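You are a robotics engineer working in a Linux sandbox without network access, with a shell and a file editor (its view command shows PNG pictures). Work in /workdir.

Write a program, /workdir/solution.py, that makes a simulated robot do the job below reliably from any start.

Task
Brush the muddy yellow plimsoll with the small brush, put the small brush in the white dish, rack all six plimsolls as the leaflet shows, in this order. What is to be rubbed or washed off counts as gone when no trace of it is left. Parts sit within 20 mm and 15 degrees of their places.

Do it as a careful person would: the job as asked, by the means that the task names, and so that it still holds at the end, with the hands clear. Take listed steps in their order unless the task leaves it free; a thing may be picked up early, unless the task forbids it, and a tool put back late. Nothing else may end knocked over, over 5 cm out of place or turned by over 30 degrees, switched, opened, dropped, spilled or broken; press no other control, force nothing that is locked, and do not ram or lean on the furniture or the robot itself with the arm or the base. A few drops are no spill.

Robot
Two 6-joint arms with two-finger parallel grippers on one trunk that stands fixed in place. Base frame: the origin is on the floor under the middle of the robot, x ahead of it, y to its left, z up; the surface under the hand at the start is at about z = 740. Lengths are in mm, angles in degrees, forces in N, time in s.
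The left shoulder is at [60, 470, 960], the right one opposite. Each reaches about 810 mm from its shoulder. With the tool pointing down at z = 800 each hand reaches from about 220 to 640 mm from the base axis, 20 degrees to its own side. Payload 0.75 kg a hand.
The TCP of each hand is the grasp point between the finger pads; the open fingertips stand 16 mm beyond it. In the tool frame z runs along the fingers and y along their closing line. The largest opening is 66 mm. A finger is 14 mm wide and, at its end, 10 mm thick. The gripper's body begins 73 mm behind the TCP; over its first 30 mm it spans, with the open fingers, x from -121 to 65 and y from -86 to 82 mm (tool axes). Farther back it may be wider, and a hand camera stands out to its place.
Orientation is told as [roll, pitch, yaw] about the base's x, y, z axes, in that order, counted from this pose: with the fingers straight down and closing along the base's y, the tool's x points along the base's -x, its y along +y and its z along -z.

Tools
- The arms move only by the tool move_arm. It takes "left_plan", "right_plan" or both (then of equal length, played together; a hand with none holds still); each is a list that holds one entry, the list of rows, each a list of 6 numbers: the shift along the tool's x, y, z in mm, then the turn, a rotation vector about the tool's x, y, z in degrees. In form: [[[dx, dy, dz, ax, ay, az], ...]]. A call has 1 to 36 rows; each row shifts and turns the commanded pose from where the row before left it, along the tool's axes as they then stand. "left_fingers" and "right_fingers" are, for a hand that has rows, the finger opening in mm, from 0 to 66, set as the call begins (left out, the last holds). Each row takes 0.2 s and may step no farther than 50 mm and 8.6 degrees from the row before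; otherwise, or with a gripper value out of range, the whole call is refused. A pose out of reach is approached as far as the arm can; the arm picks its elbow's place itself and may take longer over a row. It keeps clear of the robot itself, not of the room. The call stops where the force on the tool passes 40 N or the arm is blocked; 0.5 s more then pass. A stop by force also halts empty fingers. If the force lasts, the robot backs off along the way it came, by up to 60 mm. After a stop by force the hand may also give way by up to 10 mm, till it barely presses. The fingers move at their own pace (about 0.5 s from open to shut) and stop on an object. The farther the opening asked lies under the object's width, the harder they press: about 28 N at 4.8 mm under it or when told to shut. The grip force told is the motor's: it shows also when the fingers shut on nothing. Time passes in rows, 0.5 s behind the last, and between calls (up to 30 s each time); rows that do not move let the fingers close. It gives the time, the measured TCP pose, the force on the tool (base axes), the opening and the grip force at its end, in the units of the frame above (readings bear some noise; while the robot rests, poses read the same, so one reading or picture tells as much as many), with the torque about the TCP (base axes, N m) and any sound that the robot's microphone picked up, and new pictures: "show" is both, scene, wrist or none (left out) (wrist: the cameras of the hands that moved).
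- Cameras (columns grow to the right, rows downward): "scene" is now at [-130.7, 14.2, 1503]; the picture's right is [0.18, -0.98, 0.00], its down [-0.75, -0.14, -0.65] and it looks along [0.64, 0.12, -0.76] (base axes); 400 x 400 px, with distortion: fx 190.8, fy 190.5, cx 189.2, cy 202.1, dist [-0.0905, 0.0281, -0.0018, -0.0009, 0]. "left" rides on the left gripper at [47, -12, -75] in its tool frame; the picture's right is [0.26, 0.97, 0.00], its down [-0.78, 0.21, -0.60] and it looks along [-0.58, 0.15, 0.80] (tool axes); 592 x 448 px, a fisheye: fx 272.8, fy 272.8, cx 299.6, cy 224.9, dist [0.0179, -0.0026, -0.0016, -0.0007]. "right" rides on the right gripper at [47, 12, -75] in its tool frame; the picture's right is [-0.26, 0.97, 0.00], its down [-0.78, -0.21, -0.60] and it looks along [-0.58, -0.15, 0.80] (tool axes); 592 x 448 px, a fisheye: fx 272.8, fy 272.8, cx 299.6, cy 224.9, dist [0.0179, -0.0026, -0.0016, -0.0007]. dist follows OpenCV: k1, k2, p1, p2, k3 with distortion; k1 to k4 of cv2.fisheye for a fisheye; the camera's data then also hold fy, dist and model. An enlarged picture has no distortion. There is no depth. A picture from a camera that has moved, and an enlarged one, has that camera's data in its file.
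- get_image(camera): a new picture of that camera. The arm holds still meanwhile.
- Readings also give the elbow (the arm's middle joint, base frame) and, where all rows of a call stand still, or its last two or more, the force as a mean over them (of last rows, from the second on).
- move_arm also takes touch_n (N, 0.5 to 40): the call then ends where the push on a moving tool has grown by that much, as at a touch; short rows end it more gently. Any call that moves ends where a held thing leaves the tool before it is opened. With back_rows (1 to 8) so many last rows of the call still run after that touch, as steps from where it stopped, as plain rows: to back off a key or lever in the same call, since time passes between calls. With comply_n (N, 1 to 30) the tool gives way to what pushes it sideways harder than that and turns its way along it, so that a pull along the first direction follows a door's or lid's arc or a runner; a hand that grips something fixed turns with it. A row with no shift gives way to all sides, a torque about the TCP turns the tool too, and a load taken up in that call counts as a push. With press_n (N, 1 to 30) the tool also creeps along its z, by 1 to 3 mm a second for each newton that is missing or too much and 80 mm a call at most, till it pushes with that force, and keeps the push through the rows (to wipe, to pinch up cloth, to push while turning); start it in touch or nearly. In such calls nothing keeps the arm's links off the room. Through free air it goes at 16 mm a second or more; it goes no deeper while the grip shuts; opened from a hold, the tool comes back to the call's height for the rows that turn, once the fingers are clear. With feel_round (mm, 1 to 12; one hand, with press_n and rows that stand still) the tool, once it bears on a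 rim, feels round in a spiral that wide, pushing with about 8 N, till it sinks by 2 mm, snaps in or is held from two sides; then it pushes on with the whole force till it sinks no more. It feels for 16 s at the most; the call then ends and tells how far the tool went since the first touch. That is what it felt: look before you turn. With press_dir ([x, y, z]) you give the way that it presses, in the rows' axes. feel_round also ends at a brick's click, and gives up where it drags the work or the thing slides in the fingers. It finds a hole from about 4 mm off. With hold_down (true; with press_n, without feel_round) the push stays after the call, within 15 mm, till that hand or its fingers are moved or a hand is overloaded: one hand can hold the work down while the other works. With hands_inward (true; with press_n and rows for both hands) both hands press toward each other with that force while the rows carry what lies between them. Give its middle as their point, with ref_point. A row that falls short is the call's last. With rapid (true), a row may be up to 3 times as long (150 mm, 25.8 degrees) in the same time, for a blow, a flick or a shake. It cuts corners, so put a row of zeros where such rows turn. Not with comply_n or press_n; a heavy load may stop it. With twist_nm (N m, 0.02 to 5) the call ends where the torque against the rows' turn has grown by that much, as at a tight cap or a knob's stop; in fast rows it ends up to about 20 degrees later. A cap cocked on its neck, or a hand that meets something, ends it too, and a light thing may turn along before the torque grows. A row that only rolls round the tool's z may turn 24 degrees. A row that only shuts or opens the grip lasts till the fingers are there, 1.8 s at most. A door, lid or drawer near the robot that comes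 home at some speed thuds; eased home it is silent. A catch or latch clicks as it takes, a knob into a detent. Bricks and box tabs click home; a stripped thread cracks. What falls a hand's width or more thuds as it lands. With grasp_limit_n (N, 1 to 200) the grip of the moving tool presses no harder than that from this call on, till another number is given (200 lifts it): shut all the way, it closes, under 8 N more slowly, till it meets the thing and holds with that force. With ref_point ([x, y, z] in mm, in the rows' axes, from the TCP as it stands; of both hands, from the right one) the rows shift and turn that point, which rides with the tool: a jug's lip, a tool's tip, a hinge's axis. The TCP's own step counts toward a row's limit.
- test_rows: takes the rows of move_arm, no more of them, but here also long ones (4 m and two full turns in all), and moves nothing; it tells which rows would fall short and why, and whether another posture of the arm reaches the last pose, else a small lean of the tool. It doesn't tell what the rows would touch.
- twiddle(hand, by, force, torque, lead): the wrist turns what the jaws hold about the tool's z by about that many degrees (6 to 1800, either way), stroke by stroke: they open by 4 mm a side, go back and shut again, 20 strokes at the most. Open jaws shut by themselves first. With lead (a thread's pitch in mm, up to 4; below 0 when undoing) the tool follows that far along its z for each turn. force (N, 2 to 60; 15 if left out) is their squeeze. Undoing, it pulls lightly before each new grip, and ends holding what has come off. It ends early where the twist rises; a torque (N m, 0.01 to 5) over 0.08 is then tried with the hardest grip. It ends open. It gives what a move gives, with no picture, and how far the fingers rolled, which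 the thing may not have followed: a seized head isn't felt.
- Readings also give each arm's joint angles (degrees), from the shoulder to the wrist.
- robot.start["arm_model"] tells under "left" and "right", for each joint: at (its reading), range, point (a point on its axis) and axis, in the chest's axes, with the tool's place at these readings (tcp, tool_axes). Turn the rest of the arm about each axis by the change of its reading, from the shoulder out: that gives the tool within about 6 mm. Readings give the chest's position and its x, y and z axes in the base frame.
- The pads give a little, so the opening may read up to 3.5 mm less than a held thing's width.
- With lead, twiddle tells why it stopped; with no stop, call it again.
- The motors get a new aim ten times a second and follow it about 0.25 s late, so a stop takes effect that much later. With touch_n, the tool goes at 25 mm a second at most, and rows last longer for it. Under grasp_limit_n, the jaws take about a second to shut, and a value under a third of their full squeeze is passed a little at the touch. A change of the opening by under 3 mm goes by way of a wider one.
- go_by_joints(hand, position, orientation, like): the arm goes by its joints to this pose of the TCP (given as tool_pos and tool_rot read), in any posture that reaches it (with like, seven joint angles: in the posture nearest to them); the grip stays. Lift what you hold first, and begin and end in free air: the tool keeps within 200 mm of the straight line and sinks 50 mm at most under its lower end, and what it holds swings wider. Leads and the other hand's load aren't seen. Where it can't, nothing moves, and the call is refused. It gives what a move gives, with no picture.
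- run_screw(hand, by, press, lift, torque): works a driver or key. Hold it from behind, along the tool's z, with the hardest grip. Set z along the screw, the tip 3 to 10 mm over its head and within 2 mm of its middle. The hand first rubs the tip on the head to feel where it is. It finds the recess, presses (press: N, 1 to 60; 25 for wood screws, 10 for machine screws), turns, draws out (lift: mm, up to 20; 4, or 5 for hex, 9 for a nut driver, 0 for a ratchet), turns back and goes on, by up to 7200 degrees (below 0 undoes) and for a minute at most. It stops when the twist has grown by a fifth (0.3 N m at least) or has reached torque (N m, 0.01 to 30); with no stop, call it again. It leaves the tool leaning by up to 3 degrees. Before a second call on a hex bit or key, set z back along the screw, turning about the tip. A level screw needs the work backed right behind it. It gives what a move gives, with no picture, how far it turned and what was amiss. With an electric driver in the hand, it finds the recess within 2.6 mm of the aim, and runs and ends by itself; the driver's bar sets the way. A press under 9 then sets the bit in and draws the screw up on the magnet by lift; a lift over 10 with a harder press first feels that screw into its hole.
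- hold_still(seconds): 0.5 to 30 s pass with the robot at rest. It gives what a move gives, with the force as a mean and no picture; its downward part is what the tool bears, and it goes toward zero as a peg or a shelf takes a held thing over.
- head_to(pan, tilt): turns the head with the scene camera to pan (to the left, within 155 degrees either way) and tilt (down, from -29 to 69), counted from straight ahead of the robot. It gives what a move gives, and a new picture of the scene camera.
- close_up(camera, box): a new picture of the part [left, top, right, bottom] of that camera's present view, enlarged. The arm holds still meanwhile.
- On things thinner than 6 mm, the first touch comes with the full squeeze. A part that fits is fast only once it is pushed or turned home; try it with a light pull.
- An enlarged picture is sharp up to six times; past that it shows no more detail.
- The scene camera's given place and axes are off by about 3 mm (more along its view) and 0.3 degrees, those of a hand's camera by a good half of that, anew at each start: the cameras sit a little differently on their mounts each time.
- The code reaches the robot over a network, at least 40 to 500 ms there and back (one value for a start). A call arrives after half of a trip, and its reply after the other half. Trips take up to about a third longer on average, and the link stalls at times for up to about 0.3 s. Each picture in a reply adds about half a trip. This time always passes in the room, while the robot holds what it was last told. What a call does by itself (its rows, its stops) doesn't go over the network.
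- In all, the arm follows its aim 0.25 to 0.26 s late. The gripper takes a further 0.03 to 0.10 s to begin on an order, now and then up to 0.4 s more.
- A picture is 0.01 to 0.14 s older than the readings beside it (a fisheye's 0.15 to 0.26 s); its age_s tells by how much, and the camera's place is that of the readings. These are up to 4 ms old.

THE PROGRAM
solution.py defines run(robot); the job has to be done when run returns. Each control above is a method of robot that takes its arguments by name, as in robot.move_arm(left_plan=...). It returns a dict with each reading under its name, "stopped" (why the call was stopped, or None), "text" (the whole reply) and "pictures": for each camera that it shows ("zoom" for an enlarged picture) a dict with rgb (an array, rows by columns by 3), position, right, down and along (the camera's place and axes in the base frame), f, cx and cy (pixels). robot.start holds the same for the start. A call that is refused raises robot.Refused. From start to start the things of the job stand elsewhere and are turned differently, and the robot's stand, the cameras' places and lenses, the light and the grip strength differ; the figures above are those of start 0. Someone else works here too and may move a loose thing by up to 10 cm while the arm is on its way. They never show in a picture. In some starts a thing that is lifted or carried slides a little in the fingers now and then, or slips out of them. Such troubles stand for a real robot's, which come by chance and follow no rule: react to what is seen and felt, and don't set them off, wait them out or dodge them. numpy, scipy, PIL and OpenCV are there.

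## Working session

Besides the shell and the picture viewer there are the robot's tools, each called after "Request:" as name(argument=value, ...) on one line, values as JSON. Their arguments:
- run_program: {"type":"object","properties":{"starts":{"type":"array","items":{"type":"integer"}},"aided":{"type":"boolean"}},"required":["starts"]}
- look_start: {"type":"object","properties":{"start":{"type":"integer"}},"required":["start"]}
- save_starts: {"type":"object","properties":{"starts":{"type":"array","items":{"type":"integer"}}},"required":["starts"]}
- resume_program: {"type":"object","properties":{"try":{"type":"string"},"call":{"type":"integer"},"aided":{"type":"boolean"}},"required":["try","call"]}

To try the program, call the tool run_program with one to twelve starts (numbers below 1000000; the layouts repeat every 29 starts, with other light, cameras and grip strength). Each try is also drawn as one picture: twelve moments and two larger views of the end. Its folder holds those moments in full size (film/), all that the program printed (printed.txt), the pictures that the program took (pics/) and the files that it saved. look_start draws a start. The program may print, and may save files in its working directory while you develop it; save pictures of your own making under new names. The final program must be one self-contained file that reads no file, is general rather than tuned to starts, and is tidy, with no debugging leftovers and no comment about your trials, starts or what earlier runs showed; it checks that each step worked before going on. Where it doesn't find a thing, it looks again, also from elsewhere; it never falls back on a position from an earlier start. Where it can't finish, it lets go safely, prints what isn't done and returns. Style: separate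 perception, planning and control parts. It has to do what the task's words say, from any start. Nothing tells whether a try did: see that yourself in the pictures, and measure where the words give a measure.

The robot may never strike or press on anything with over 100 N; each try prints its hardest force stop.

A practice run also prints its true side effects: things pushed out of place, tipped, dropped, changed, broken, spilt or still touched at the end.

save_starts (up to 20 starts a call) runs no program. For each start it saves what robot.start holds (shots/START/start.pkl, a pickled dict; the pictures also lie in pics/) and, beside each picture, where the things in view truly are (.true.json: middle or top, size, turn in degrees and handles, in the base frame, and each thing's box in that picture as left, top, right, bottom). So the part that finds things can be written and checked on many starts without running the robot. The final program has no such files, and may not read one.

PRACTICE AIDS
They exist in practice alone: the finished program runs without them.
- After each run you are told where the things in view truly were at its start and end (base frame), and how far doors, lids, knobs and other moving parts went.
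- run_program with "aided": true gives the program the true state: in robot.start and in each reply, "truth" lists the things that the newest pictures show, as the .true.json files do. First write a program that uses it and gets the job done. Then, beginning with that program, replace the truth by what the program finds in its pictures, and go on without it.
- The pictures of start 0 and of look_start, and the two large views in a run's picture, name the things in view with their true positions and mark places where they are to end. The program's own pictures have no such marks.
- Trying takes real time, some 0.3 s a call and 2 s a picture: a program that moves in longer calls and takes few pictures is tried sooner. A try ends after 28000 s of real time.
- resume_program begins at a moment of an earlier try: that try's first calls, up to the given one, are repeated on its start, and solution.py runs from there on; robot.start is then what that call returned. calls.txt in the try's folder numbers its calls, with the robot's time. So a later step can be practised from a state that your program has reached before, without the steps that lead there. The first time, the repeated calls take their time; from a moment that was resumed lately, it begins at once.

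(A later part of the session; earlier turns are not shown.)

```bash
cd /workdir; cat src/p4a_planning.py
```

```text
# =============================================================================
# Planning: grasps, places and paths
# =============================================================================

JOINT_LOW = np.array([-170, -90, 30, -130, 18, -170])
JOINT_HIGH = np.array([170, 66, 160, 130, 120, 170])
LEANS = (0, 10, -10, 20, -20, 30, -30, 40, -40)
HOVER = 70.0
DETOUR = 3.0        # the cost of setting a thing down on the way
HARDLY = 14.0       # the cost above which a thing that is in the hand is rather taken anew
STROKE = 16.0       # how far the brush goes to either side
SLOPE = 11.0        # of the brush's face, down towards the toe
ROLL = 55.0         # how far the hand can roll sideways before its body meets the table
DRAW = 50.0         # how far it is then drawn away sideways from a thing that it has stood up
ENTRY = 56.0        # how far a pushing hand comes in along its fingers
PLAY = 16.0         # by how much the fingers are wider than what they come down on
PARKED = {"left": shift(250, 600, 1080) @ POINTING_DOWN, "right": shift(250, -560, 1080) @ POINTING_DOWN}


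def raised(pose, height):
    return shift(z=height) @ pose


def hand_points(opening):
    return np.vstack([finger_points(opening), BODY_SKIN])


OPEN_HAND = hand_points(FULLY_OPEN)


def grasps_of(shape, leans=LEANS):
    """(cost, tool pose in the thing's frame): across its width, leaning along its length."""
    grasps = [(cost + (lean / 25) ** 2, hold @ turn(Y, lean) @ turn(Z, flip) @ POINTING_DOWN)
              for cost, hold in shape.holds for lean in leans for flip in (0, 180)]
    return [(cost, grasp) for cost, grasp in grasps
            if min(solid.distance(carry(grasp, BODY_SKIN)).min() for solid in shape.solids) > 6]


class Obstacles:
    """A snapshot of placed solids above the table."""

    def __init__(self, parts):
        self.parts = [(inverse(pose), solid) for pose, solid in parts]
        corners = [carry(pose, solid.corners) for pose, solid in parts]
        self.low = np.array([c.min(0) for c in corners]).reshape(-1, 3)
        self.high = np.array([c.max(0) for c in corners]).reshape(-1, 3)

    def distance(self, pose, points, enough=30.0):
        """The least distance of the placed points from any solid, up to what is enough."""
        points = carry(pose, points)
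        low, high, least = self.low - enough, self.high + enough, enough
        for k in np.flatnonzero(((low < points.max(0)) & (high > points.min(0))).all(1)):
            back, solid = self.parts[k]
            near = points[((points > low[k]) & (points < high[k])).all(1)]
            least = solid.distance(carry(back, near)).min(initial=least)
        return least

    def clearance(self, pose, points, enough=30.0):
        """The same, and from the table, whose level is known better."""
        return min(self.distance(pose, points, enough), 2 * ((points @ pose[Z, :3]).min() + pose[Z, 3] - TABLE_Z))


@dataclass
class Place:
    """A pose for a thing, in the frame of the thing that it goes on or into."""
    base: str
    pose: np.ndarray
    cost: float = 0.0
    contact: float = None   # for brushing: where along its length the brush bears, amid its strokes
    sweep: tuple = ((0, 0, 0),)     # the shifts, in the thing's axes, that the hand goes through there

    def where(self, world):
        return world.pose(self.base) @ self.pose


@dataclass
class Leg:
    """One hand takes a thing, with the tool at `grasp` in the thing's frame, to a goal or to a stop on the way."""
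    hand: str
    grasp: np.ndarray
    place: Place
    cost: float
    final: bool = True


class Planner:
    def __init__(self, world):
        self.world = world
        self.setbacks = []      # (hand, tool pose) where something has gone wrong

    def solids(self, but=()):
        return self.world.solids([name for name in self.world.things if name not in but]) + [(np.eye(4), STAND)]

    def obstacles(self, but=(), arm=None):
        return Obstacles(self.solids(but) + (self.world.arm_solids(arm) if arm else []))

    def reach(self, hand, tool):
        """The joint readings for a tool pose, or None where the arm would be near a limit or its stand."""
        joints = self.world.joints_for(hand, tool)
        if joints is None or (joints < JOINT_LOW).any() or (joints > JOINT_HIGH).any():
            return None
        if STAND.distance(tool[:3, 3]) < 200 and STAND.distance(carry(tool_at(hand, joints), OPEN_HAND)).min() < 4:
            return None
        return joints

    # ---- grasps

    def strain(self, hand, tool):
        """A cost for being at a pose and above it: for a stretched arm, and for setbacks there."""
        low = self.reach(hand, tool)
        high = None if low is None else self.reach(hand, raised(tool, HOVER))
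        if high is None or abs(high - low).max() > 45:
            return np.inf
        stretch = sum(np.interp(q[2], (30, 50), (1, 0)) + np.interp(q[4], (18, 35), (1, 0)) for q in (low, high)) / 2
        return stretch + sum(1.5 for who, pose in self.setbacks if who == hand
                             and np.linalg.norm((pose - tool)[:2, 3]) < 25 and gap(pose, tool)[1] < 12)

    @staticmethod
    def tightness(tool, points, obstacles):
        """A cost for coming down to a pose with open fingers; infinite where the hand would touch."""
        room = 12.0
        for height in (0, 20, 40):
            room = obstacles.clearance(raised(tool, height), points, room)
            if room <= 2:
                return np.inf
        return ((12 - room) / 4) ** 2

    def options(self, name):
        """(cost, hand, grasp) for each way to hold a thing; the first is the present one, if it is held."""
        thing = self.world.things[name]
        present = [(0, thing.hand, inverse(self.world.grip(name)))] if thing.hand else []
        return present + [(cost, hand, grasp) for cost, grasp in grasps_of(thing.shape) for hand in HANDS]

    def holding(self, name, options, poses, obstacles, spent=0, limit=np.inf, wary=1):
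        """What each option has cost so far, plus having the thing at some poses; infinite past a limit."""
        points = hand_points(self.world.things[name].shape.width + PLAY)
        costs = spent + np.array([cost / 2 for cost, _, _ in options])
        for k, (_, hand, grasp) in enumerate(options):
            if costs[k] < limit:
                costs[k] += wary * max(self.strain(hand, pose @ grasp) for pose in poses)
            if costs[k] < limit:
                costs[k] += max(self.tightness(pose @ grasp, points, obstacles) for pose in poses)
        return np.where(costs < limit, costs, np.inf)

    def taking(self, name, options):
        """The cost of each option with the thing where it is."""
        if self.world.things[name].hand:
            return np.r_[0, np.full(len(options) - 1, np.inf)]
        return self.holding(name, options, [self.world.pose(name)], self.obstacles([name]))

    def leaving(self, name, options, place, spent=0, limit=np.inf):
        """What each option has cost so far, plus having the thing at a place."""
        obstacles = self.obstacles([name] if place.base == "rack" else [name, place.base])
        poses, spent = [place.where(self.world) @ shift(*end) for end in place.sweep], spent + place.cost
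        if place.contact is None:
            return self.holding(name, options, poses, obstacles, spent, limit)
        levers = np.array([grasp[X, 3] - place.contact for _, _, grasp in options])
        return self.holding(name, options, poses, obstacles, spent + (levers / 12) ** 2, limit, wary=3)

    def straight_leg(self, name, options, spent, goals, limit=np.inf):
        """The cheapest leg that ends at one of the goals; its hand is None if none costs less than a limit."""
        best = Leg(None, None, None, limit)
        for goal in sorted(goals, key=lambda goal: goal.cost):
            costs = self.leaving(name, options, goal, spent, best.cost)
            if costs.min() < best.cost:
                best = Leg(*options[np.argmin(costs)][1:], goal, costs.min())
        return best

    def next_leg(self, name, goals):
        """The first leg of the cheapest way to one of the goals: straight there, or by way of a stop."""
        options = self.options(name)
        taking = self.taking(name, options)
        best = self.straight_leg(name, options, taking, goals)
        if best.cost < (HARDLY if self.world.things[name].hand else taking.min() + DETOUR + 1):
            return best
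        easiest = self.straight_leg(name, options, 0, goals).cost
        ending = np.min([self.leaving(name, options, goal, 0, easiest + 4) for goal in goals] or [np.inf], axis=0)
        stops = self.free_places(name)
        for stop in stops:
            if best.cost <= taking.min() + easiest + DETOUR + 2 * stop.cost + 1:
                break
            second = self.leaving(name, options, stop, ending + DETOUR, best.cost - taking.min()).min()
            costs = self.leaving(name, options, stop, taking + second, best.cost)
            if costs.min() < best.cost:
                best = Leg(*options[np.argmin(costs)][1:], stop, costs.min(), final=False)
        if best.hand or np.isinf(easiest):
            return best
        stops = [stop for stop in stops if max(gap(stop.where(self.world), self.world.pose(name))) > 40]
        return replace(self.straight_leg(name, options, taking, stops), final=False)

    # ---- free places

    def free_places(self, name, on_rack=True, middle=0, span=200):
        """Roomy places on the table or on the rack, between the arms or about some other y; the best first."""
        shape, rack, ground = self.world.things[name].shape, self.world.pose("rack"), self.world.ground
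        obstacles, places = self.obstacles([name]), []
        for x, y, yaw in grid(np.arange(200, 600, 25), np.arange(-span, span + 1, 25), np.arange(-180, 180, 22.5)):
            pose = flat(x, middle + y, TABLE_Z, yaw)
            if ground.distance(carry(pose, shape.skin)).max() < 0:
                room = min(obstacles.distance(raised(pose, height), shape.skin, 28) for height in (0, 40))
                if room > 12:
                    places.append(Place("rack", inverse(rack) @ pose, (28 - room) / 28 + abs(y) / 400))
        beside = self.obstacles([name, "rack"])
        for y, yaw, flip in grid(np.arange(-200, 201, 25), (-40, -20, 0, 20, 40), (0, 180)):
            pose = flat(2, y, RACK.TOP, yaw + flip)
            if on_rack and abs((rack @ pose)[Y, 3]) < 120 and beside.distance(rack @ pose, shape.skin) > 20:
                places.append(Place("rack", pose, 1 + abs(yaw) / 80))
        return sorted(places, key=lambda place: place.cost)

    def place_nearby(self, name):
        """A free place for a held thing that its hand gets to with little ado; None if there is none."""
        pose, options = self.world.pose(name), self.options(name)[:1]
        places = self.free_places(name, on_rack=not self.world.things[name].loose, middle=pose[Y, 3])
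        ways = [np.dot(gap(pose, place.where(self.world)), (1 / 100, 1 / 60)) for place in places]
        places = [replace(place, cost=place.cost + way) for place, way in zip(places, ways)]
        return self.straight_leg(name, options, 0, places).place

    def clearing_leg(self, name):
        """(shoe, leg) that takes the shoe nearest to a thing well away from it; None if none is near."""
        world = self.world
        pose, skin = world.pose(name), world.things[name].shape.skin
        room = {key: Obstacles(world.solids([key])).distance(pose, skin, 60) for key in PLIMSOLLS
                if key != name and key in world.things and world.pose(key)[Z, 3] < TABLE_Z + 20}
        for shoe in sorted((key for key in room if room[key] < 60), key=room.get):
            places = [place for place in self.free_places(shoe, False, world.pose(shoe)[Y, 3], 300)
                      if gap(pose, place.where(world))[0] > 240]
            options = self.options(shoe)
            leg = self.straight_leg(shoe, options, self.taking(shoe, options), places)
            if leg.hand:
                return shoe, leg
        return None

    def righting_leg(self, name):
        """The cheapest leg that ends with a tipped thing rolled nearly upright, just above a free place."""
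        shape, options = self.world.things[name].shape, self.options(name)
        side = np.sign(shape.roll)
        rolled = turn(X, side * (90 - ROLL) - shape.roll)
        rolled = raised(rolled, 16 - carry(rolled, shape.skin)[:, Z].min())
        sweep = (0, 0, 0), rolled[Y, :3] * side * DRAW
        places = [replace(place, pose=place.pose @ rolled, sweep=sweep)
                  for place in self.free_places(name, False, self.world.pose(name)[Y, 3], 500)]
        return self.straight_leg(name, options, self.taking(name, options), places)

    # ---- paths

    def lifted(self, hand, tool, height, drawn_in):
        """Joints for the tool at least so high and drawn in towards the shoulder, further if need be."""
        inward = unit((SHOULDER[hand][:3, 3] - tool[:3, 3]) * (1, 1, 0))
        for far in np.arange(drawn_in, drawn_in + 160, 20):
            joints = self.reach(hand, shift(*inward * far) @ raised(tool, max(0, height - tool[Z, 3])))
            if joints is not None:
                return joints
        return None

    def line(self, hand, goals):
        """Joint waypoints that take the tool straight from pose to pose."""
        path = []
        for start, goal in zip([self.world.tool(hand), *goals], goals):
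            far, turned = gap(start, goal)
            parts = np.linspace(0, 1, int(max(far / 10, turned / 4)) + 2)[1:]
            path += [self.world.joints_for(hand, blend(start, goal, part)) for part in parts]
        if any(joints is None for joints in path):
            raise Trouble(f"the {hand} hand can't reach that far")
        return path

    def bulk(self, hand, opening):
        """Points on a hand and its load, in the tool's frame."""
        held = self.world.held_by(hand)
        load = [carry(self.world.grip(held), self.world.things[held].shape.skin)] if held else []
        return np.vstack([hand_points(opening), *load])

    def way_up(self, hand):
        """The nearest pose that the hand and its load can slide to and rise from; None if there is none."""
        tool, points = self.world.tool(hand), self.bulk(hand, self.world.stances[hand].opening)
        obstacles = self.obstacles([self.world.held_by(hand), "dish"])
        snug = min(obstacles.distance(tool, points), 2) - 2
        offsets = np.unique(np.r_[-24:25:6, -132:133:12])
        for x, y, yaw in sorted(grid(offsets, offsets, np.arange(-80, 81, 20)), key=np.linalg.norm):
            aside = nudge(tool, np.array([x, y, 0, 0, 0, yaw]))
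            parts = np.linspace(0, 1, int(np.linalg.norm((x, y, yaw)) / 5) + 2)[1:]
            if (all(obstacles.distance(raised(aside, height), points, 4) > 2 for height in (24, 8, 16, 34, 46, 60))
                    and np.isfinite(self.strain(hand, aside))
                    and all(obstacles.distance(blend(tool, aside, part), points, 4) > snug for part in parts)):
                return aside
        return None

    def headroom(self, hand):
        """How far a loaded hand can go straight down before it or its load meets something."""
        tool, points = self.world.tool(hand), self.bulk(hand, self.world.stances[hand].opening)
        obstacles, to_table = self.obstacles([self.world.held_by(hand)]), carry(tool, points)[:, Z].min() - TABLE_Z
        return next((depth for depth in np.arange(0, to_table, 2)
                     if obstacles.distance(raised(tool, -depth), points) < -2), to_table)

    def route(self, hand, goal, opening):
        """Joint waypoints that take the hand and its load to a pose, clear of everything."""
        world = self.world
        start, first, last = world.tool(hand), world.stances[hand].joints, self.reach(hand, goal)
        if last is None:
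            raise Trouble(f"the {hand} hand can't reach that far")
        points, obstacles = self.bulk(hand, opening), self.obstacles([world.held_by(hand)], other(hand))
        ends = [(tool[:3, 3], obstacles.clearance(tool, points) - 3) for tool in (start, goal)]

        def spare(path):
            least = np.inf
            for a, b in zip([first] + path, path):
                for joints in np.linspace(a, b, int((abs(b - a) / (2, 2, 2, 5, 4, 6)).max()) + 2)[1:]:
                    tool = world.tool_for(hand, joints)
                    needed = min(22, *(room + np.linalg.norm(tool[:3, 3] - end) / 8 for end, room in ends))
                    least = min(least, obstacles.clearance(tool, points) - needed)
                    if least < -12:
                        return least
            return least

        paths = [[last]]
        for drawn_in, height in itertools.product((0, 70, 150), (870, 910, 950, 1000, 1060)):
            out, back = (self.lifted(hand, tool, height, drawn_in) for tool in (start, goal))
            paths += [[joints for joints in via if joints is not None] + [last] for via in ([out], [back], [out, back])]
        best, most = None, -12
        for path in paths:
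            room = spare(path)
            if room >= 0:
                return path
            if room > most:
                best, most = path, room
        if best is None:
            raise Trouble(f"no clear path was found for the {hand} hand")
        return best

    # ---- looking

    def lookouts(self, hand, point):
        """Tool poses from which the hand's camera sees a point between the fingers, each from another side."""
        shoulder, poses = SHOULDER[hand][:2, 3], []
        towards = point[:2] - shoulder
        spot = shoulder + unit(towards) * np.clip(np.linalg.norm(towards), 350, 650)
        for height, yaw in ((960, 0), (925, 45), (925, -45)):
            facing = flat(*spot, height, np.degrees(np.arctan2(towards[Y], towards[X])) + yaw)
            line = [facing @ shift(x=-back) @ POINTING_DOWN for back in range(50, 300, 20)]
            poses += [pose for pose in line
                      if np.linalg.norm(pose[:2, 3] - shoulder) < 530 and self.reach(hand, pose) is not None][:1]
        return poses

    def viewpoint(self, hand, name):
        """A tool pose nearby from which the camera looks past the hand's load at a shoe's toe, or None."""
        world, held = self.world, self.world.held_by(hand)
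        tool, shoe, best = world.tool(hand), world.pose(name), (np.inf, None)
        toe, rest = carry(shoe, oval(30, 32, 25, 12) + (55, 0, 0)), carry(shoe, oval(62, 24, 30, 12) - (12, 0, 0))
        cap = (shoe @ turn(Y, 25))[:3, Z]
        own = (finger_solids(np.eye(4), world.stances[hand].opening)
               + [(world.grip(held), solid) for solid in world.things[held].shape.solids])
        others = world.solids(set(world.things) - {name, held})
        for yaw, x, y, height in grid((0, 40, -40), np.arange(-120, 121, 20), np.arange(-120, 121, 20), (105, 135)):
            pose = nudge(tool, np.array([x, y, TABLE_Z + height - tool[Z, 3], 0, 0, yaw]))
            camera = pose @ world.mounts[hand]
            sight = unit(toe.mean(0) - camera[:3, 3])
            cost = 2 + sight @ cap - sight @ camera[:3, Z] + np.hypot(x, y) / 1000 + abs(yaw) / 200
            if cost < best[0] and self.reach(hand, pose) is not None:
                points = np.vstack([toe, rest])
                hidden = unit(points - camera[:3, 3]) @ camera[:3, Z] < 0.66
                for place, solid in others + [(pose @ place, solid) for place, solid in own]:
                    hidden |= solid.hides(carry(inverse(place), camera[:3, 3]), carry(inverse(place), points))
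                if not hidden[:len(toe)].any() and cost + hidden.mean() < best[0]:
                    best = cost + hidden.mean(), pose
        return best[1]

    def out_of_the_way(self, hand):
        """Where a hand waits: parked if it is empty, else over its own end of the table with its load level."""
        if not self.world.held_by(hand):
            return PARKED[hand]
        tool, ends = self.world.tool(hand), self.world.ground.corners[:, Y]
        spot = np.array([310, np.clip(-400 * MIRROR[hand], ends.min() + 30, ends.max() - 30), TABLE_Z + 140])
        for yaw in sorted(range(-180, 180, 30), key=abs):
            pose = nudge(tool, np.r_[spot - tool[:3, 3], 0, 0, yaw])
            if self.reach(hand, pose) is not None:
                return pose
        return tool

    # ---- brushing

    def brushing_places(self, name, askews=(0, 14, -14, 28, -28)):
        """Places for the brush across a shoe's toe, where its strokes stay clear of all else.

        Strokes along the shoe would shove it away, and a hold far from the contact lets the brush swing.
        """
        shoe, obstacles = self.world.things[name].shape, self.obstacles([name, "brush"])
        tilt = turn(Y, SLOPE)
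        height = ((shoe.toe[shoe.toe[:, X] > 34] - shoe.TOE_MIDDLE) @ tilt[:3, Z]).max()
        places = [Place(name, shift(*shoe.TOE_MIDDLE) @ tilt @ flat(0, 0, height, across + askew) @ shift(x=-contact),
                        (askew / 14) ** 2 + (contact / 24) ** 2, contact, ((-STROKE, 0, 0), (STROKE, 0, 0)))
                  for across, askew, contact in grid((90, -90), askews, (0, 12, -12, 24, -24))]
        return [place for place in places
                if all(obstacles.clearance(place.where(self.world) @ shift(end, 0, -3), BRUSH.skin) > 6
                       for end in (-STROKE, STROKE))]

    def brushing_stop(self, name):
        """A place on the table where a shoe is so much easier to brush that it pays to move it; else None."""
        holds, options = self.options("brush"), self.options(name)
        taking, lifting = self.taking("brush", holds), self.taking(name, options)
        taker = holds[np.argmin(taking)][1]
        taking = np.minimum(taking, [taking.min() + DETOUR * (1.5 if hand == taker else 2.5) for _, hand, _ in holds])
        best, least = None, self.straight_leg("brush", holds, taking, self.brushing_places(name)).cost - DETOUR
        for stop in self.free_places(name, on_rack=False):
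            if least <= taking.min() + lifting.min() + stop.cost + 1.5:
                break
            moving = self.leaving(name, options, stop, lifting, least - taking.min()).min()
            if np.isfinite(moving):
                with self.world.supposing(name, stop.where(self.world)):
                    leg = self.straight_leg("brush", holds, taking + moving, self.brushing_places(name, [0]), least)
                if leg.hand:
                    best, least = stop, leg.cost
        return best


class Brushing:
    """Sets how hard to brush: as lightly as will do, since a hard stroke shoves the shoe along."""

    def __init__(self):
        self.depth, self.mud, self.touches, self.clean_looks = 3.5, None, 0, 0

    def note(self, mud, shoved):
        """Take in what a touch of the brush has done."""
        if shoved > 12:
            self.depth = max(self.depth - 1, 2)
        elif mud > 1 and self.mud - mud < 0.3:
            self.depth = min(self.depth + 1.5, 11)
        self.mud, self.touches = mud, self.touches + 1
        self.clean_looks = self.clean_looks + 1 if mud < 1 else 0

    def done(self):
        """One more touch follows the first clean look, for traces too faint to be seen."""
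        return self.clean_looks >= 2
```

```bash
cd /workdir; sed -n 228,290p src/p5_control.py; cat dev/debug.py; cat dev/harness.py; cat dev/e1.py dev/e2.py dev/e3.py dev/e0.py; cat dev/sub.py dev/log.sh dev/build.sh
```

```text
    def calibrate(self, hand):
        """Learn an arm's errors, by looking from three sides at the shoes nearest to it."""
        spots = sorted((self.world.pose(name)[:3, 3] for name in PLIMSOLLS if name in self.world.things),
                       key=lambda spot: np.linalg.norm(spot - SHOULDER[hand][:3, 3]))
        known = 0
        for tool in self.planner.lookouts(hand, np.mean(spots[:3] or [self.world.pose("rack")[:3, 3]], axis=0)):
            self.motion.travel(hand, tool)
            view = self.from_hand(hand)
            known += bool(self.world.observe(view) if known else self.world.calibrate(view))
        if known < 2:
            raise Trouble(f"the {hand} camera's pictures don't match the head's")

    def check(self, hand, name, needed=True):
        """Look with the hand: a thing, and those near the hand, have to be where they are thought to be."""
        world, view = self.world, self.from_hand(hand)
        fit = world.follow(view, name)
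        if world.things[name].hand and fit.share(name) < 0.4:
            world.things[name].loose = True
            raise Trouble(f"the {name} can't be made out in the {hand} hand")
        gone = [key for key, thing in world.things.items() if thing.shape not in (RACK, LEAFLET) and not thing.hand
                and (not fit.shows(key) if key == name and needed else
                     fit.lacks(key) and np.linalg.norm((world.pose(key) - world.tool(hand))[:2, 3]) < 150)]
        if gone:
            for key in gone:
                world.forget(key)
            self.seek_in(view)
            raise Trouble("not where it was: the " + " and the ".join(gone))
        return view

    def mud_from_head(self, name):
        """How much mud the head's camera sees on a shoe's toe, with the hands out of the way."""
        for hand in HANDS:
            self.motion.park(hand)
        view = self.close_view(self.world.pose(name)[:3, 3], [])
        if not self.world.follow(view, name).shows(name):
            raise Trouble(f"the {name} is not where it was")
        return self.world.mud(view, name)

    def mud(self, hand, name):
        """Find where a shoe has got to, and how much mud there is on its toe: with a hand's camera if it can."""
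        world = self.world
        for _ in range(2):
            expected, viewpoint = world.pose(name), self.planner.viewpoint(hand, name)
            if viewpoint is None:
                break
            self.motion.travel(hand, viewpoint)
            whole = self.check(hand, name)
            close = self.zoom(whole, carry(world.pose(name), grid((5, 90), (-40, 40), [27])), 75)
            if world.observe(close).shows(name) and toe_shift(expected, world.pose(name)) < 10:
                return world.mud(close, name)
        return self.mud_from_head(name)


# =============================================================================
# Control: pushing, taking, brushing and leaving
# =============================================================================

class Handling:
    def __init__(self, world, planner, motion, lookout):
        self.world, self.planner, self.motion, self.lookout = world, planner, motion, lookout
        self.grips, self.widths = {}, {}    # per hand, as the fingers shut


# ---- development only
import pickle, time, builtins
_logfile = []
def print(*a):
    if not _logfile: _logfile.append(open('log.txt', 'w'))
    builtins.print(*a, file=_logfile[0], flush=True)
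    if str(a[0]).startswith(('The job', 'Not done')): builtins.print(*a)
def overlay(world, view, scale=2, names=None):
    im = cv2.resize(view.rgb, None, fx=scale, fy=scale)
    m = cv2.resize(view.covered, None, fx=scale, fy=scale) > 0.5
    im[m] = im[m] * 0.7 + np.array([0, 0, 60])
    for name in names or world.things:
        local = world.seen_from(view, [name], world.values)[0]
        for tint, p, o, a in world.things[name].shape.edges(inverse(local)[:3, 3]):
            q = carry(local, p)
            for uv in view.pixels(q[unit(q)[:, 2] > 0.2]):
                cv2.circle(im, tuple(np.clip(np.round((uv + .5) * scale - .5), -999, 9999).astype(int)), 1, (0, 255, 0), -1)
    return im

np.set_printoptions(precision=1, suppress=True, linewidth=200)
class Spy:
    """Wraps the robot: logs calls."""
    def __init__(self, robot):
        self.robot, self.start, self.Refused, self.log, self.truth = robot, robot.start, robot.Refused, [], {}
    def __getattr__(self, name):
        def call(**k):
            r = getattr(self.robot, name)(**k)
            self.n = len(self.log) + 1
            self.log.append((name, k, r))
            for t in r.get('truth', []) or []:
                if 'centre' in t: self.truth[t['name'].replace('muddy', 'left')] = t
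            if name == 'move_arm':
                h = 'left' if 'left_plan' in k else 'right'
                print(f"  #{self.n} t{r['t']:.0f} {h} rows {len(k[h+'_plan'][0])} pos {r[h+'_tool_pos']} F {r[h+'_ft_force']} w {r[h+'_gripper_width']} g {r[h+'_grasp_force']}", r['stopped'] or '', *[l for l in r['text'].splitlines() if 'sound' in l or 'reach' in l])
            return r
        return call
def dump(world, view, tag):
    state = dict(values=world.values, spread=world.spread, slots=world.slots, things={n: (t.anchor, t.hand) for n, t in world.things.items()},
                 stances={h: s.__dict__ for h, s in world.stances.items()})
    if view is not None:
        state['view'] = {k: v for k, v in view.__dict__.items() if k not in ('tints', 'rgb', 'covered', 'stances')}
        state['view_stances'] = {h: s.__dict__ for h, s in view.stances.items()}
        state['rgb'] = cv2.imencode('.jpg', view.rgb, [cv2.IMWRITE_JPEG_QUALITY, 97])[1]
        state['covered'] = cv2.imencode('.png', view.covered.astype(np.uint8))[1]
    pickle.dump(state, open(tag + '.pkl', 'wb'))
_obs = World.observe
_count = [0]
def _observe(self, view, *a, **k):
    fit = _obs(self, view, *a, **k)
    _count[0] += 1
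    print(f"  obs {_count[0]} {view.camera}", ' '.join(f"{''.join(w[0] for w in n.split()) if ' ' in n else n}:{a}/{b}" for n, (a, b) in fit.counts.items() if b > 10),
          *[f"grip {step_between(t.anchor, self.grip(n))}" for n, t in self.things.items() if t.hand])
    cv2.imwrite(f'obs{_count[0]:03d}.jpg', overlay(self, view, 1)[:, :, ::-1])
    dump(self, view, f'obs{_count[0]:03d}')
    return fit
World.observe = _observe
_follow = Motion.follow
def _fo(self, hand, path, *a, **k):
    _follow(self, hand, path, *a, **k)
    s = self.world.stances[hand]; arm = self.arms[hand]
    with np.printoptions(precision=2):
        print('     miss', (tool_at(hand, s.joints) - tool_at(hand, path[-1]))[:3, 3].round(1), 'q', s.joints.round(), 'run', arm.run.round(1), 'lag', arm.aimed - s.joints)
Motion.follow = _fo
LAGS = []
_learn = Arm.learn
def _le(self, stance):
    LAGS.append((self.hand, stance.joints, self.run.copy(), self.aimed - stance.joints, self.opening)); pickle.dump(LAGS, open('lags.pkl', 'wb'))
    _learn(self, stance)
Arm.learn = _le
def rectify(world, view, name, scale=8):
    """The toe of a shoe seen from straight above."""
    shape = world.things[name].shape
    P = shape.surface(8, 14, 200, 200)[0].reshape(-1, 3)
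    from scipy.interpolate import griddata
    xs, ys = np.meshgrid(np.arange(20, 78, 1 / scale), np.arange(29, -29, -1 / scale))
    z = griddata(P[::7, :2], P[::7, 2], (xs, ys), fill_value=12)
    return sample(view.rgb, view.pixels(carry(world.seen_from(view, [name], world.values)[0], np.stack([xs, ys, z], -1))))

def short(n): return ''.join(w[0] for w in n.split()) if ' ' in n else n
def desc(p): return f"({p[0,3]:.0f},{p[1,3]:.0f},{p[2,3]-740:.0f} y{yaw_of(p):.0f} t{tilt_of(p):.0f})"
def wrap(cls, name, before=None, after=None):
    orig = getattr(cls, name)
    def f(self, *a, **k):
        t0 = time.process_time()
        if before: before(self, *a, **k)
        r = orig(self, *a, **k)
        if after: after(self, r, time.process_time() - t0, *a, **k)
        return r
    setattr(cls, name, f)
wrap(Planner, 'next_leg', after=lambda s, l, t, n, g: print(f"LEG {short(n)} from {desc(s.world.pose(n))} {l.hand} cost {l.cost:.1f} final {l.final} to {desc(l.place.where(s.world))} grasp x {l.grasp[0,3]:.0f} axis {l.grasp[:3,2]} [{t:.0f}s]" if l.hand else "LEG none"))
def _pl(s, p, t):
    w = s.planner.world
    print("PUSH", p and f"{p.hand} {'PINCH' if p.pinch else 'open'} {p.opening} {p.start.where(w)[:3,3]} -> {p.end.where(w)[:3,3]} axis {p.start.where(w)[:3,2].round(2)} from {desc(w.pose(s.name))} expect {desc(p.outcome.where(w))} prospect {p.prospect:.0f} [{t:.0f}s]")
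wrap(PushPlanner, 'plan', after=_pl)
wrap(Handling, 'push', after=lambda s, r, t, n, p: print("PUSHED to", n in s.world.things and desc(s.world.pose(n))))
wrap(Handling, 'place', after=lambda s, r, t, h, n, p: print("PLACED", short(n), step_between(p.where(s.world), s.world.pose(n))))
wrap(Job, 'take_stock', after=lambda s, r, t: print("STOCK", *[short(n) + desc(s.world.pose(n)) for n in s.world.things]))
_toes = []
def _mud(s, r, t, v, n):
    print(f"MUD {r:.2f} {short(n)} {v.camera} at {desc(s.pose(n))}")
    _toes.append(rectify(s, v, n)); cv2.imwrite('toe.png', np.hstack(_toes)[:, :, ::-1])
wrap(World, 'mud', after=_mud)
def _srch(s, r, t, v, n, *a):
    _count[1] += 1
    print(f"  search {_count[1]} {v.camera} {short(n)}", desc(s.pose(n)) if r else 'none', f'[{t:.1f}s]')
    if not r: dump(s, v, f'srch{_count[1]:03d}')
_count.append(0)
wrap(World, 'search', after=_srch)
wrap(World, 'search_near', after=lambda s, r, t, v, n, l: print(f"NEAR obs{_count[0]} {short(n)} least {l:.2f} {r} {desc(s.pose(n))} [{t:.1f}s]"))
_run = run
def run(robot):
    t0 = time.process_time()
    _run(Spy(robot))
    print('CPU', time.process_time() - t0)
wrap(Planner, 'brushing_stop', after=lambda s, r, t, n: print("STOP", r and desc(r.where(s.world)), f'[{t:.0f}s]'))
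wrap(Handling, 'scrub', before=lambda s, h, p, d: print(f"SCRUB {h} depth {d} bearing {yaw_of(p.pose):.0f} contact {p.contact} hold {inverse(s.world.grip('brush'))[0,3]:.0f}"))
wrap(Planner, 'righting_leg', after=lambda s, l, t, n: print(f"RIGHT {short(n)} roll {s.world.things[n].shape.roll} from {desc(s.world.pose(n))} {l.hand} cost {l.cost:.1f} to {desc(l.place.where(s.world))} grasp x {l.grasp[0,3]:.0f} axis {l.grasp[:3,2]} [{t:.0f}s]" if l.hand else "RIGHT none"))
import sys,time,pickle,json; sys.path.insert(0,'/workdir/dev')
exec(open('/workdir/dev/lib.py').read())
np.set_printoptions(precision=1,suppress=True,linewidth=190)
LAY=pickle.load(open('/workdir/dev/layouts.pkl','rb'))
def stance(hand,tool,opening=66):
    s=Stance.__new__(Stance);s.tool=tool;s.joints=joints_for(hand,tool);s.opening=opening;s.remainder=np.eye(4);return s
def make(s):
    w=World();w.stances={h:stance(h,PARKED[h]) for h in HANDS}
    for n,p in LAY[s].items():
        if n=='leaflet': p=p.copy();p[0,3]=max(p[0,3],LAY[s]['rack'][0,3]+92)
        w.put(n,SHAPES[n],p,w.FOUND)
    w.note_ground()
    return w,Planner(w)

import glob
def rundir(run, start=None):
    return sorted(glob.glob(f'/workdir/runs/{run:03d}_start{"*" if start is None else start}'))[0]
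def load(run, tag, start=None):
    st=pickle.load(open(f"{rundir(run,start)}/{tag if isinstance(tag,str) else 'obs%03d'%tag}.pkl",'rb'))
    def S(d):
        s=Stance.__new__(Stance);s.__dict__.update(d);return s
    w=World();w.values,w.spread,w.slots=st['values'],st['spread'],st['slots']
    w.things={n:Thing(n,SHAPES[n],a,h) for n,(a,h) in st['things'].items()}
    w.stances={h:S(d) for h,d in st['stances'].items()}
    v=None
    if 'view' in st:
        v=View.__new__(View);v.__dict__.update(st['view']);v.stances={h:S(d) for h,d in st['view_stances'].items()}
        v.rgb=cv2.imdecode(st['rgb'],1);v.covered=cv2.imdecode(st['covered'],0).astype(np.float32);v.tints=tints_of(v.rgb,w.table_colour(v))
    return w,v
def overlay(world, view, scale=2, names=None):
    im = cv2.resize(view.rgb, None, fx=scale, fy=scale)
    for name in names or world.things:
        local = world.seen_from(view, [name], world.values)[0]
        for tint, p, o, a in world.things[name].shape.edges(inverse(local)[:3, 3]):
            q = carry(local, p)
            for uv in view.pixels(q[unit(q)[:, 2] > 0.2]):
                cv2.circle(im, tuple(np.clip(np.round((uv + .5) * scale - .5), -999, 9999).astype(int)), 1, (0, 255, 0), -1)
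    return im
def save(name,rgb): cv2.imwrite('/workdir/dev/'+name+'.png',np.ascontiguousarray(rgb[:,:,::-1]))
def tile(ims,n):
    H=max(i.shape[0] for i in ims);W=max(i.shape[1] for i in ims)
    ims=[np.pad(i,((0,H-i.shape[0]),(0,W-i.shape[1]),(0,0))) for i in ims]
    while len(ims)%n: ims.append(np.zeros_like(ims[0]))
    return np.vstack([np.hstack(ims[i:i+n]) for i in range(0,len(ims),n)])
def truth(robot, job):
    r = robot.move_arm(left_plan=[[STILL]], show='scene'); job.motion.note(r)
    for t in r.get('truth', []):
        if t.get('tilt'): print('TRUTH', t)
def tip(job, name, side):
    pl, world = job.planner, job.world
    shape, options = world.things[name].shape, pl.options(name)
    rolled = turn(X, -side * 58)
    rolled = raised(rolled, 18 - carry(rolled, shape.skin)[:, Z].min())
    sweep = (0, 0, 0), rolled[Y, :3] * side * DRAW
    places = [replace(place, pose=place.pose @ rolled, sweep=sweep) for place in pl.free_places(name, on_rack=False, middle=world.pose(name)[Y, 3])]
    leg = pl.straight_leg(name, options, pl.taking(name, options), places)
    print('TIP', name, leg.hand, leg.cost, desc(leg.place.where(world)))
    job.take(name, leg)
    job.handling.roll_up(leg.hand, name, leg.place)
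def run(robot):
    robot = Spy(robot); job = Job(robot)
    job.persist(job.take_stock)
    for name, side in (('brush', 1), ('left red plimsoll', 1), ('right red plimsoll', 1)):
        try: tip(job, name, side)
        except Trouble as t: print('trouble', t)
        for h in HANDS: job.handling.withdraw(h); job.motion.park(h)
        truth(robot, job)
        job.persist(job.take_stock, 3)
        truth(robot, job)
def resumed(robot):
    robot = Spy(robot)
    r = robot.move_arm(left_plan=[[STILL]], right_plan=[[STILL]], show='both')
    robot.start = r
    return robot
def run(robot):
    robot = resumed(robot); job = Job(robot)
    for n in TIPPED: job.world.last_seen[n] = np.array([350., 0, 740])
    job.brushing.clean_looks = 2
    job.persist(job.take_stock, 4)
def run(robot):
    job = Job(Spy(robot))
    job.persist(job.take_stock, 1) and job.persist(partial(job.make_room, "brush"), 3)

def sub(path, old, new, count=1):
    s = open(path).read()
    assert s.count(old) >= 1, (path, old)
    open(path, 'w').write(s.replace(old, new) if count == 0 else s.replace(old, new, count))
g='src/p1_geometry.py'; sh='src/p2_shapes.py'; w='src/p3_perception.py'; p='src/p4a_planning.py'; b='src/p4b_pushing.py'; c='src/p5_control.py'; j='src/p6_job.py'
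#!/bin/bash
for d in /workdir/runs/$1*; do echo "== $d"; f=$d/log.txt; [ -f $f ] || f=$d/printed.txt; grep -vE "^  (#|obs|   miss|search [0-9]+ scene)|^\.?$|^STOCK" $f | cut -c1-${2:-200}; done
#!/bin/bash
cd /workdir; cat src/p*.py > dev/lib.py
if [ -n "$1" ]; then cat dev/lib.py dev/debug.py "$1" > solution.py; else cp dev/lib.py solution.py; fi
python3 -m py_compile solution.py
```

```bash
cd /workdir; sed -n 290,335p src/p5_control.py; tail -3 /tmp/t12.txt; ls runs | tail -40; cat dev/slips.py
```

```text
    def push(self, name, push):
        """Come in beside a thing or on its end, push or pull it, and see where it has got to."""
        world, motion, hand, before = self.world, self.motion, push.hand, self.world.pose(name)
        motion.arms[hand].opening, back = push.opening, shift(z=-ENTRY)
        motion.travel(hand, raised(push.start.where(world) @ back, 20))
        world.loosen(name, World.NUDGED)
        for stage, pace in ((back, CAREFUL), (np.eye(4), CREEPING)):
            self.lookout.check(hand, name, needed=False)
            if max(gap(before, world.pose(name))) > 4:
                return
            motion.settle(hand, push.start.where(world) @ stage, pace)
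        start, end = push.start.where(world), push.end.where(world)
        if push.pinch:
            motion.fingers(hand, 0)
        motion.slide(hand, end, CREEPING, free=False)
        world.put(name, world.things[name].shape, push.outcome.where(world), World.UNKNOWN)
        if push.pinch:
            motion.fingers(hand, push.opening)
        else:
            end = blend(end, start, min(1, 5 / gap(end, start)[0]))
            motion.slide(hand, end, CREEPING, free=False)
        motion.follow(hand, self.planner.line(hand, [end @ back, raised(end @ back, 20)]), CAREFUL, free=False)
        world.forget(name)
        motion.fingers(hand, FULLY_OPEN)
        if not self.lookout.seek_in(self.lookout.from_hand(hand)):
            self.lookout.roam([hand])

    def pick(self, hand, name, grasp):
        """Come down on a thing, looking on the way, shut the fingers on it and lift it."""
        world, motion = self.world, self.motion
        shape, before = world.things[name].shape, world.pose(name)
        motion.arms[hand].opening = shape.width + PLAY
        motion.travel(hand, raised(before @ grasp, HOVER))
        world.loosen(name, World.NUDGED)
        for height in (38, 0):
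            self.lookout.check(hand, name)
            if max(gap(before, world.pose(name))) > 8:
                raise Trouble(f"the {name} lies otherwise than was thought")
            motion.settle(hand, raised(world.pose(name) @ grasp, height))
        pose, width = world.pose(name), motion.fingers(hand, 0)
        if abs(width - shape.width) > 9:
            raise Trouble(f"the fingers shut to {width:.0f} mm on the {name}")
        self.grips[hand], self.widths[hand] = inverse(world.tool(hand)) @ pose, width
        world.put(name, shape, self.grips[hand], World.IN_HAND, hand)
        motion.rise(hand)
8 CLEAR PUSH(b,inf) PUSH(b,inf) PUSH(b,inf) PUSH(b,inf) (422,4,0,-165)STOP-[3s] PUSH(b,inf) FAIL PUSH(b,inf) FAIL rrp:l0.4 lrp:r5.8@(400,-100,0,-23) lrp:l2.3 lyp:r4.7@(375,0,0,-135) lyp:l1.1 ryp:l8.1@(400,25,0,-90)[5s] ryp:l4.8 lbp:r1.1 rbp:l4.8@(350,0,0,90) rbp:r1.7
9 (369,118,0,175)STOP-[3s] b:r6.2 x-15 c-12 b-90 n38 b:r4.7@(550,-125,0,23) b:r0.3 rrp:l0.3 lrp:r5.4@(325,-100,0,-23) lrp:l1.9 ryp:l0.5 lyp:l0.5 lbp:l1.5 rbp:l4.1
10 PUSH(b,inf) (369,136,0,-170)STOP-[4s] b:r1.8 x0 c0 b-90 n44 b:r4.7@(575,-150,0,90)[3s] b:r0.7 rrp:l0.6 lrp:r5.4@(325,-100,0,-45)[4s] lrp:l1.9 lyp:l0.2 ryp:l0.5 lbp:l1.7 rbp:l3.6
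021_start6
022_start101
022_start14
022_start43
022_start72
023_start12
023_start4
024_start30
024_start31
024_start38
025_start29
025_start35
025_start36
025_start39
025_start42
025_start45
025_start46
025_start47
026_start38
027_start12
028_start31
029_start49
030_start32
030_start37
031_start32
031_start37
032_start32
032_start49
032_start53
032_start54
032_start57
032_start66
033_start32
033_start37
033_start61
033_start66
034_start32
034_start37
034_start61
034_start66
import re,glob,sys
for d in sorted(sum((glob.glob(f'/workdir/runs/{a}*') for a in sys.argv[1:]),[])):
    last={};what='';print('==',d.split('/')[-1]);picks=0
    for l in open(d+'/printed.txt'):
        if l.startswith('LEG'): what=' '.join(l.split()[1:2])+' '+l[l.index('grasp'):].strip() if 'grasp' in l else l.strip()
        m=re.match(r'  #(\d+) t(\d+) (\w+) rows (\d+) pos \[(.*?)\].* w ([\d.]+) g ([\d.]+)(.*)',l)
        if m:
            h,wd,g=m[3],float(m[6]),float(m[7])
            if g>10 and h in last and abs(last[h][0]-wd)>.8: print(f'  pick {picks} call {m[1]} ({int(m[1])-last[h][1]} after grip) {h} {what}: {last[h][0]} -> {wd} z {m[5].split(",")[2]}',m[8][:20])
            if g>10:
                if h not in last: picks+=1
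                last[h]=wd,last.get(h,(0,int(m[1])))[1]
            else: last.pop(h,None)
        m=re.search(r'obs (\d+) .* grip \[(.*)\]',l)
        if m:
            v=[float(x) for x in m[2].split()]
            if max(map(abs,v))>6 and not flag: print('    obs',m[1],'grip',v,what[:6])
            flag=max(map(abs,v))>6
        elif l.startswith('LEG'): flag=False
        if l.startswith('NEAR') and 'True' in l: print('   ',l.strip())
    print('  picks',picks)
```

```bash
cd /workdir; sed -i "s#open(d+'/printed.txt')#open(d+'/log.txt' if __import__('os').path.exists(d+'/log.txt') else d+'/printed.txt')#" dev/slips.py; python3 dev/slips.py 024 025 026 029 032 034 2>&1 | cut -c1-170 | head -120
```

```text
== 024_start30
    NEAR obs17 brush least 0.71 True (526,-122,-1 y-16 t0) [0.7s]
  pick 3 call 84 (1 after grip) right brush grasp x 30 axis [ 0.  0. -1.] [4s]: 34.9 -> 0.2 z  828.9  stopped in row 10 (
    obs 63 grip [-1.9, 0.4, -6.1, 0.4, -2.5, 1.4] brush 
    obs 68 grip [-1.9, 0.5, -6.2, 0.5, -1.1, 1.0] brush 
    obs 71 grip [-1.8, 0.6, -10.8, 0.6, -0.9, 1.1] brush 
    obs 74 grip [-2.2, 1.0, -10.8, 0.2, -1.4, 1.0] brush 
  pick 12 call 287 (3 after grip) left lbp grasp x -38 axis [ 0.2  0.  -1. ] [0s]: 40.4 -> 39.3 z  897.1  
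    NEAR obs116 lbp least 0.62 True (531,68,129 y-1 t3) [0.7s]
  pick 13 call 302 (1 after grip) left rbp grasp x -25 axis [-0.2  0.  -1. ] [3s]: 42.6 -> 0.0 z  834.0  stopped in row 11 (
  picks 15
== 024_start31
    NEAR obs163 brush least 0.62 True (298,-74,-1 y-1 t0) [0.6s]
  pick 20 call 482 (1 after grip) right brush grasp x 0 axis [-0.  0. -1.] [2s]: 34.9 -> 0.1 z  835.6  
  picks 21
== 024_start38
  picks 8
== 025_start29
  picks 1
== 025_start35
  picks 3
== 025_start36
  picks 3
== 025_start39
  picks 1
== 025_start42
  picks 1
== 025_start45
  picks 2
== 025_start46
  picks 1
== 025_start47
  picks 3
== 026_start38
  pick 3 call 84 (1 after grip) left : 42.2 -> 35.7 z  832.6  
  picks 3
== 029_start49
  picks 2
== 032_start32
  picks 1
== 032_start49
    NEAR obs51 rrp least 0.62 True (299,386,-0 y171 t0) [0.6s]
  pick 8 call 229 (1 after grip) left lbp grasp x -25 axis [-0.  0. -1.] [2s]: 41.5 -> 37.9 z  839.3  
  picks 12
== 032_start53
    NEAR obs36 brush least 0.65 True (633,-228,31 y-16 t4) [0.7s]
    NEAR obs38 brush least 0.62 True (602,-219,3 y-12 t0) [0.7s]
    NEAR obs58 lyp least 0.62 True (368,161,0 y172 t0) [0.7s]
  picks 8
== 032_start54
  picks 11
== 032_start57
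    NEAR obs34 brush least 0.73 True (299,113,70 y88 t12) [0.7s]
    NEAR obs38 brush least 0.69 True (545,-257,76 y-4 t1) [0.7s]
  picks 11
== 032_start66
    NEAR obs55 brush least 0.81 True (621,-209,-1 y-100 t0) [0.7s]
    NEAR obs74 brush least 0.86 True (618,-381,1 y162 t0) [0.8s]
    NEAR obs79 rrp least 0.84 True (565,176,116 y2 t14) [0.8s]
  pick 7 call 273 (1 after grip) left lyp grasp x -38 axis [ 0.3  0.  -0.9] [0s]: 39.8 -> 0.0 z  834.6  stopped in row 10 (
  pick 10 call 327 (3 after grip) left lyp grasp x -25 axis [ 0.3  0.  -0.9] [0s]: 41.2 -> 38.3 z  898.4  
    NEAR obs126 lyp least 0.74 True (579,85,126 y-3 t1) [0.7s]
  pick 12 call 362 (1 after grip) left rbp grasp x -25 axis [ 0.  0. -1.] [2s]: 41.1 -> 0.0 z  838.2  stopped in row 11 (
  pick 13 call 378 (1 after grip) left rbp grasp x -25 axis [-0.  0. -1.] [2s]: 41.4 -> 40.0 z  836.5  
  pick 13 call 380 (3 after grip) left rbp grasp x -25 axis [-0.  0. -1.] [2s]: 40.0 -> 38.3 z  839.1  
    NEAR obs149 rbp least 0.71 True (347,-8,56 y94 t9) [0.7s]
    obs 159 grip [1.0, 0.3, -0.0, 0.2, 6.2, 0.9] rbp gr
  picks 14
== 034_start32
  pick 1 call 36 (3 after grip) right : 42.6 -> 0.3 z  845.1  stopped in row 20 (
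  picks 1
== 034_start37
  picks 3
== 034_start61
  picks 1
== 034_start66
  pick 1 call 33 (1 after grip) right : 43.0 -> 0.2 z  828.6  stopped in row 11 (
    NEAR obs45 brush least 0.72 True (544,-134,0 y-174 t0) [0.7s]
  picks 3
```

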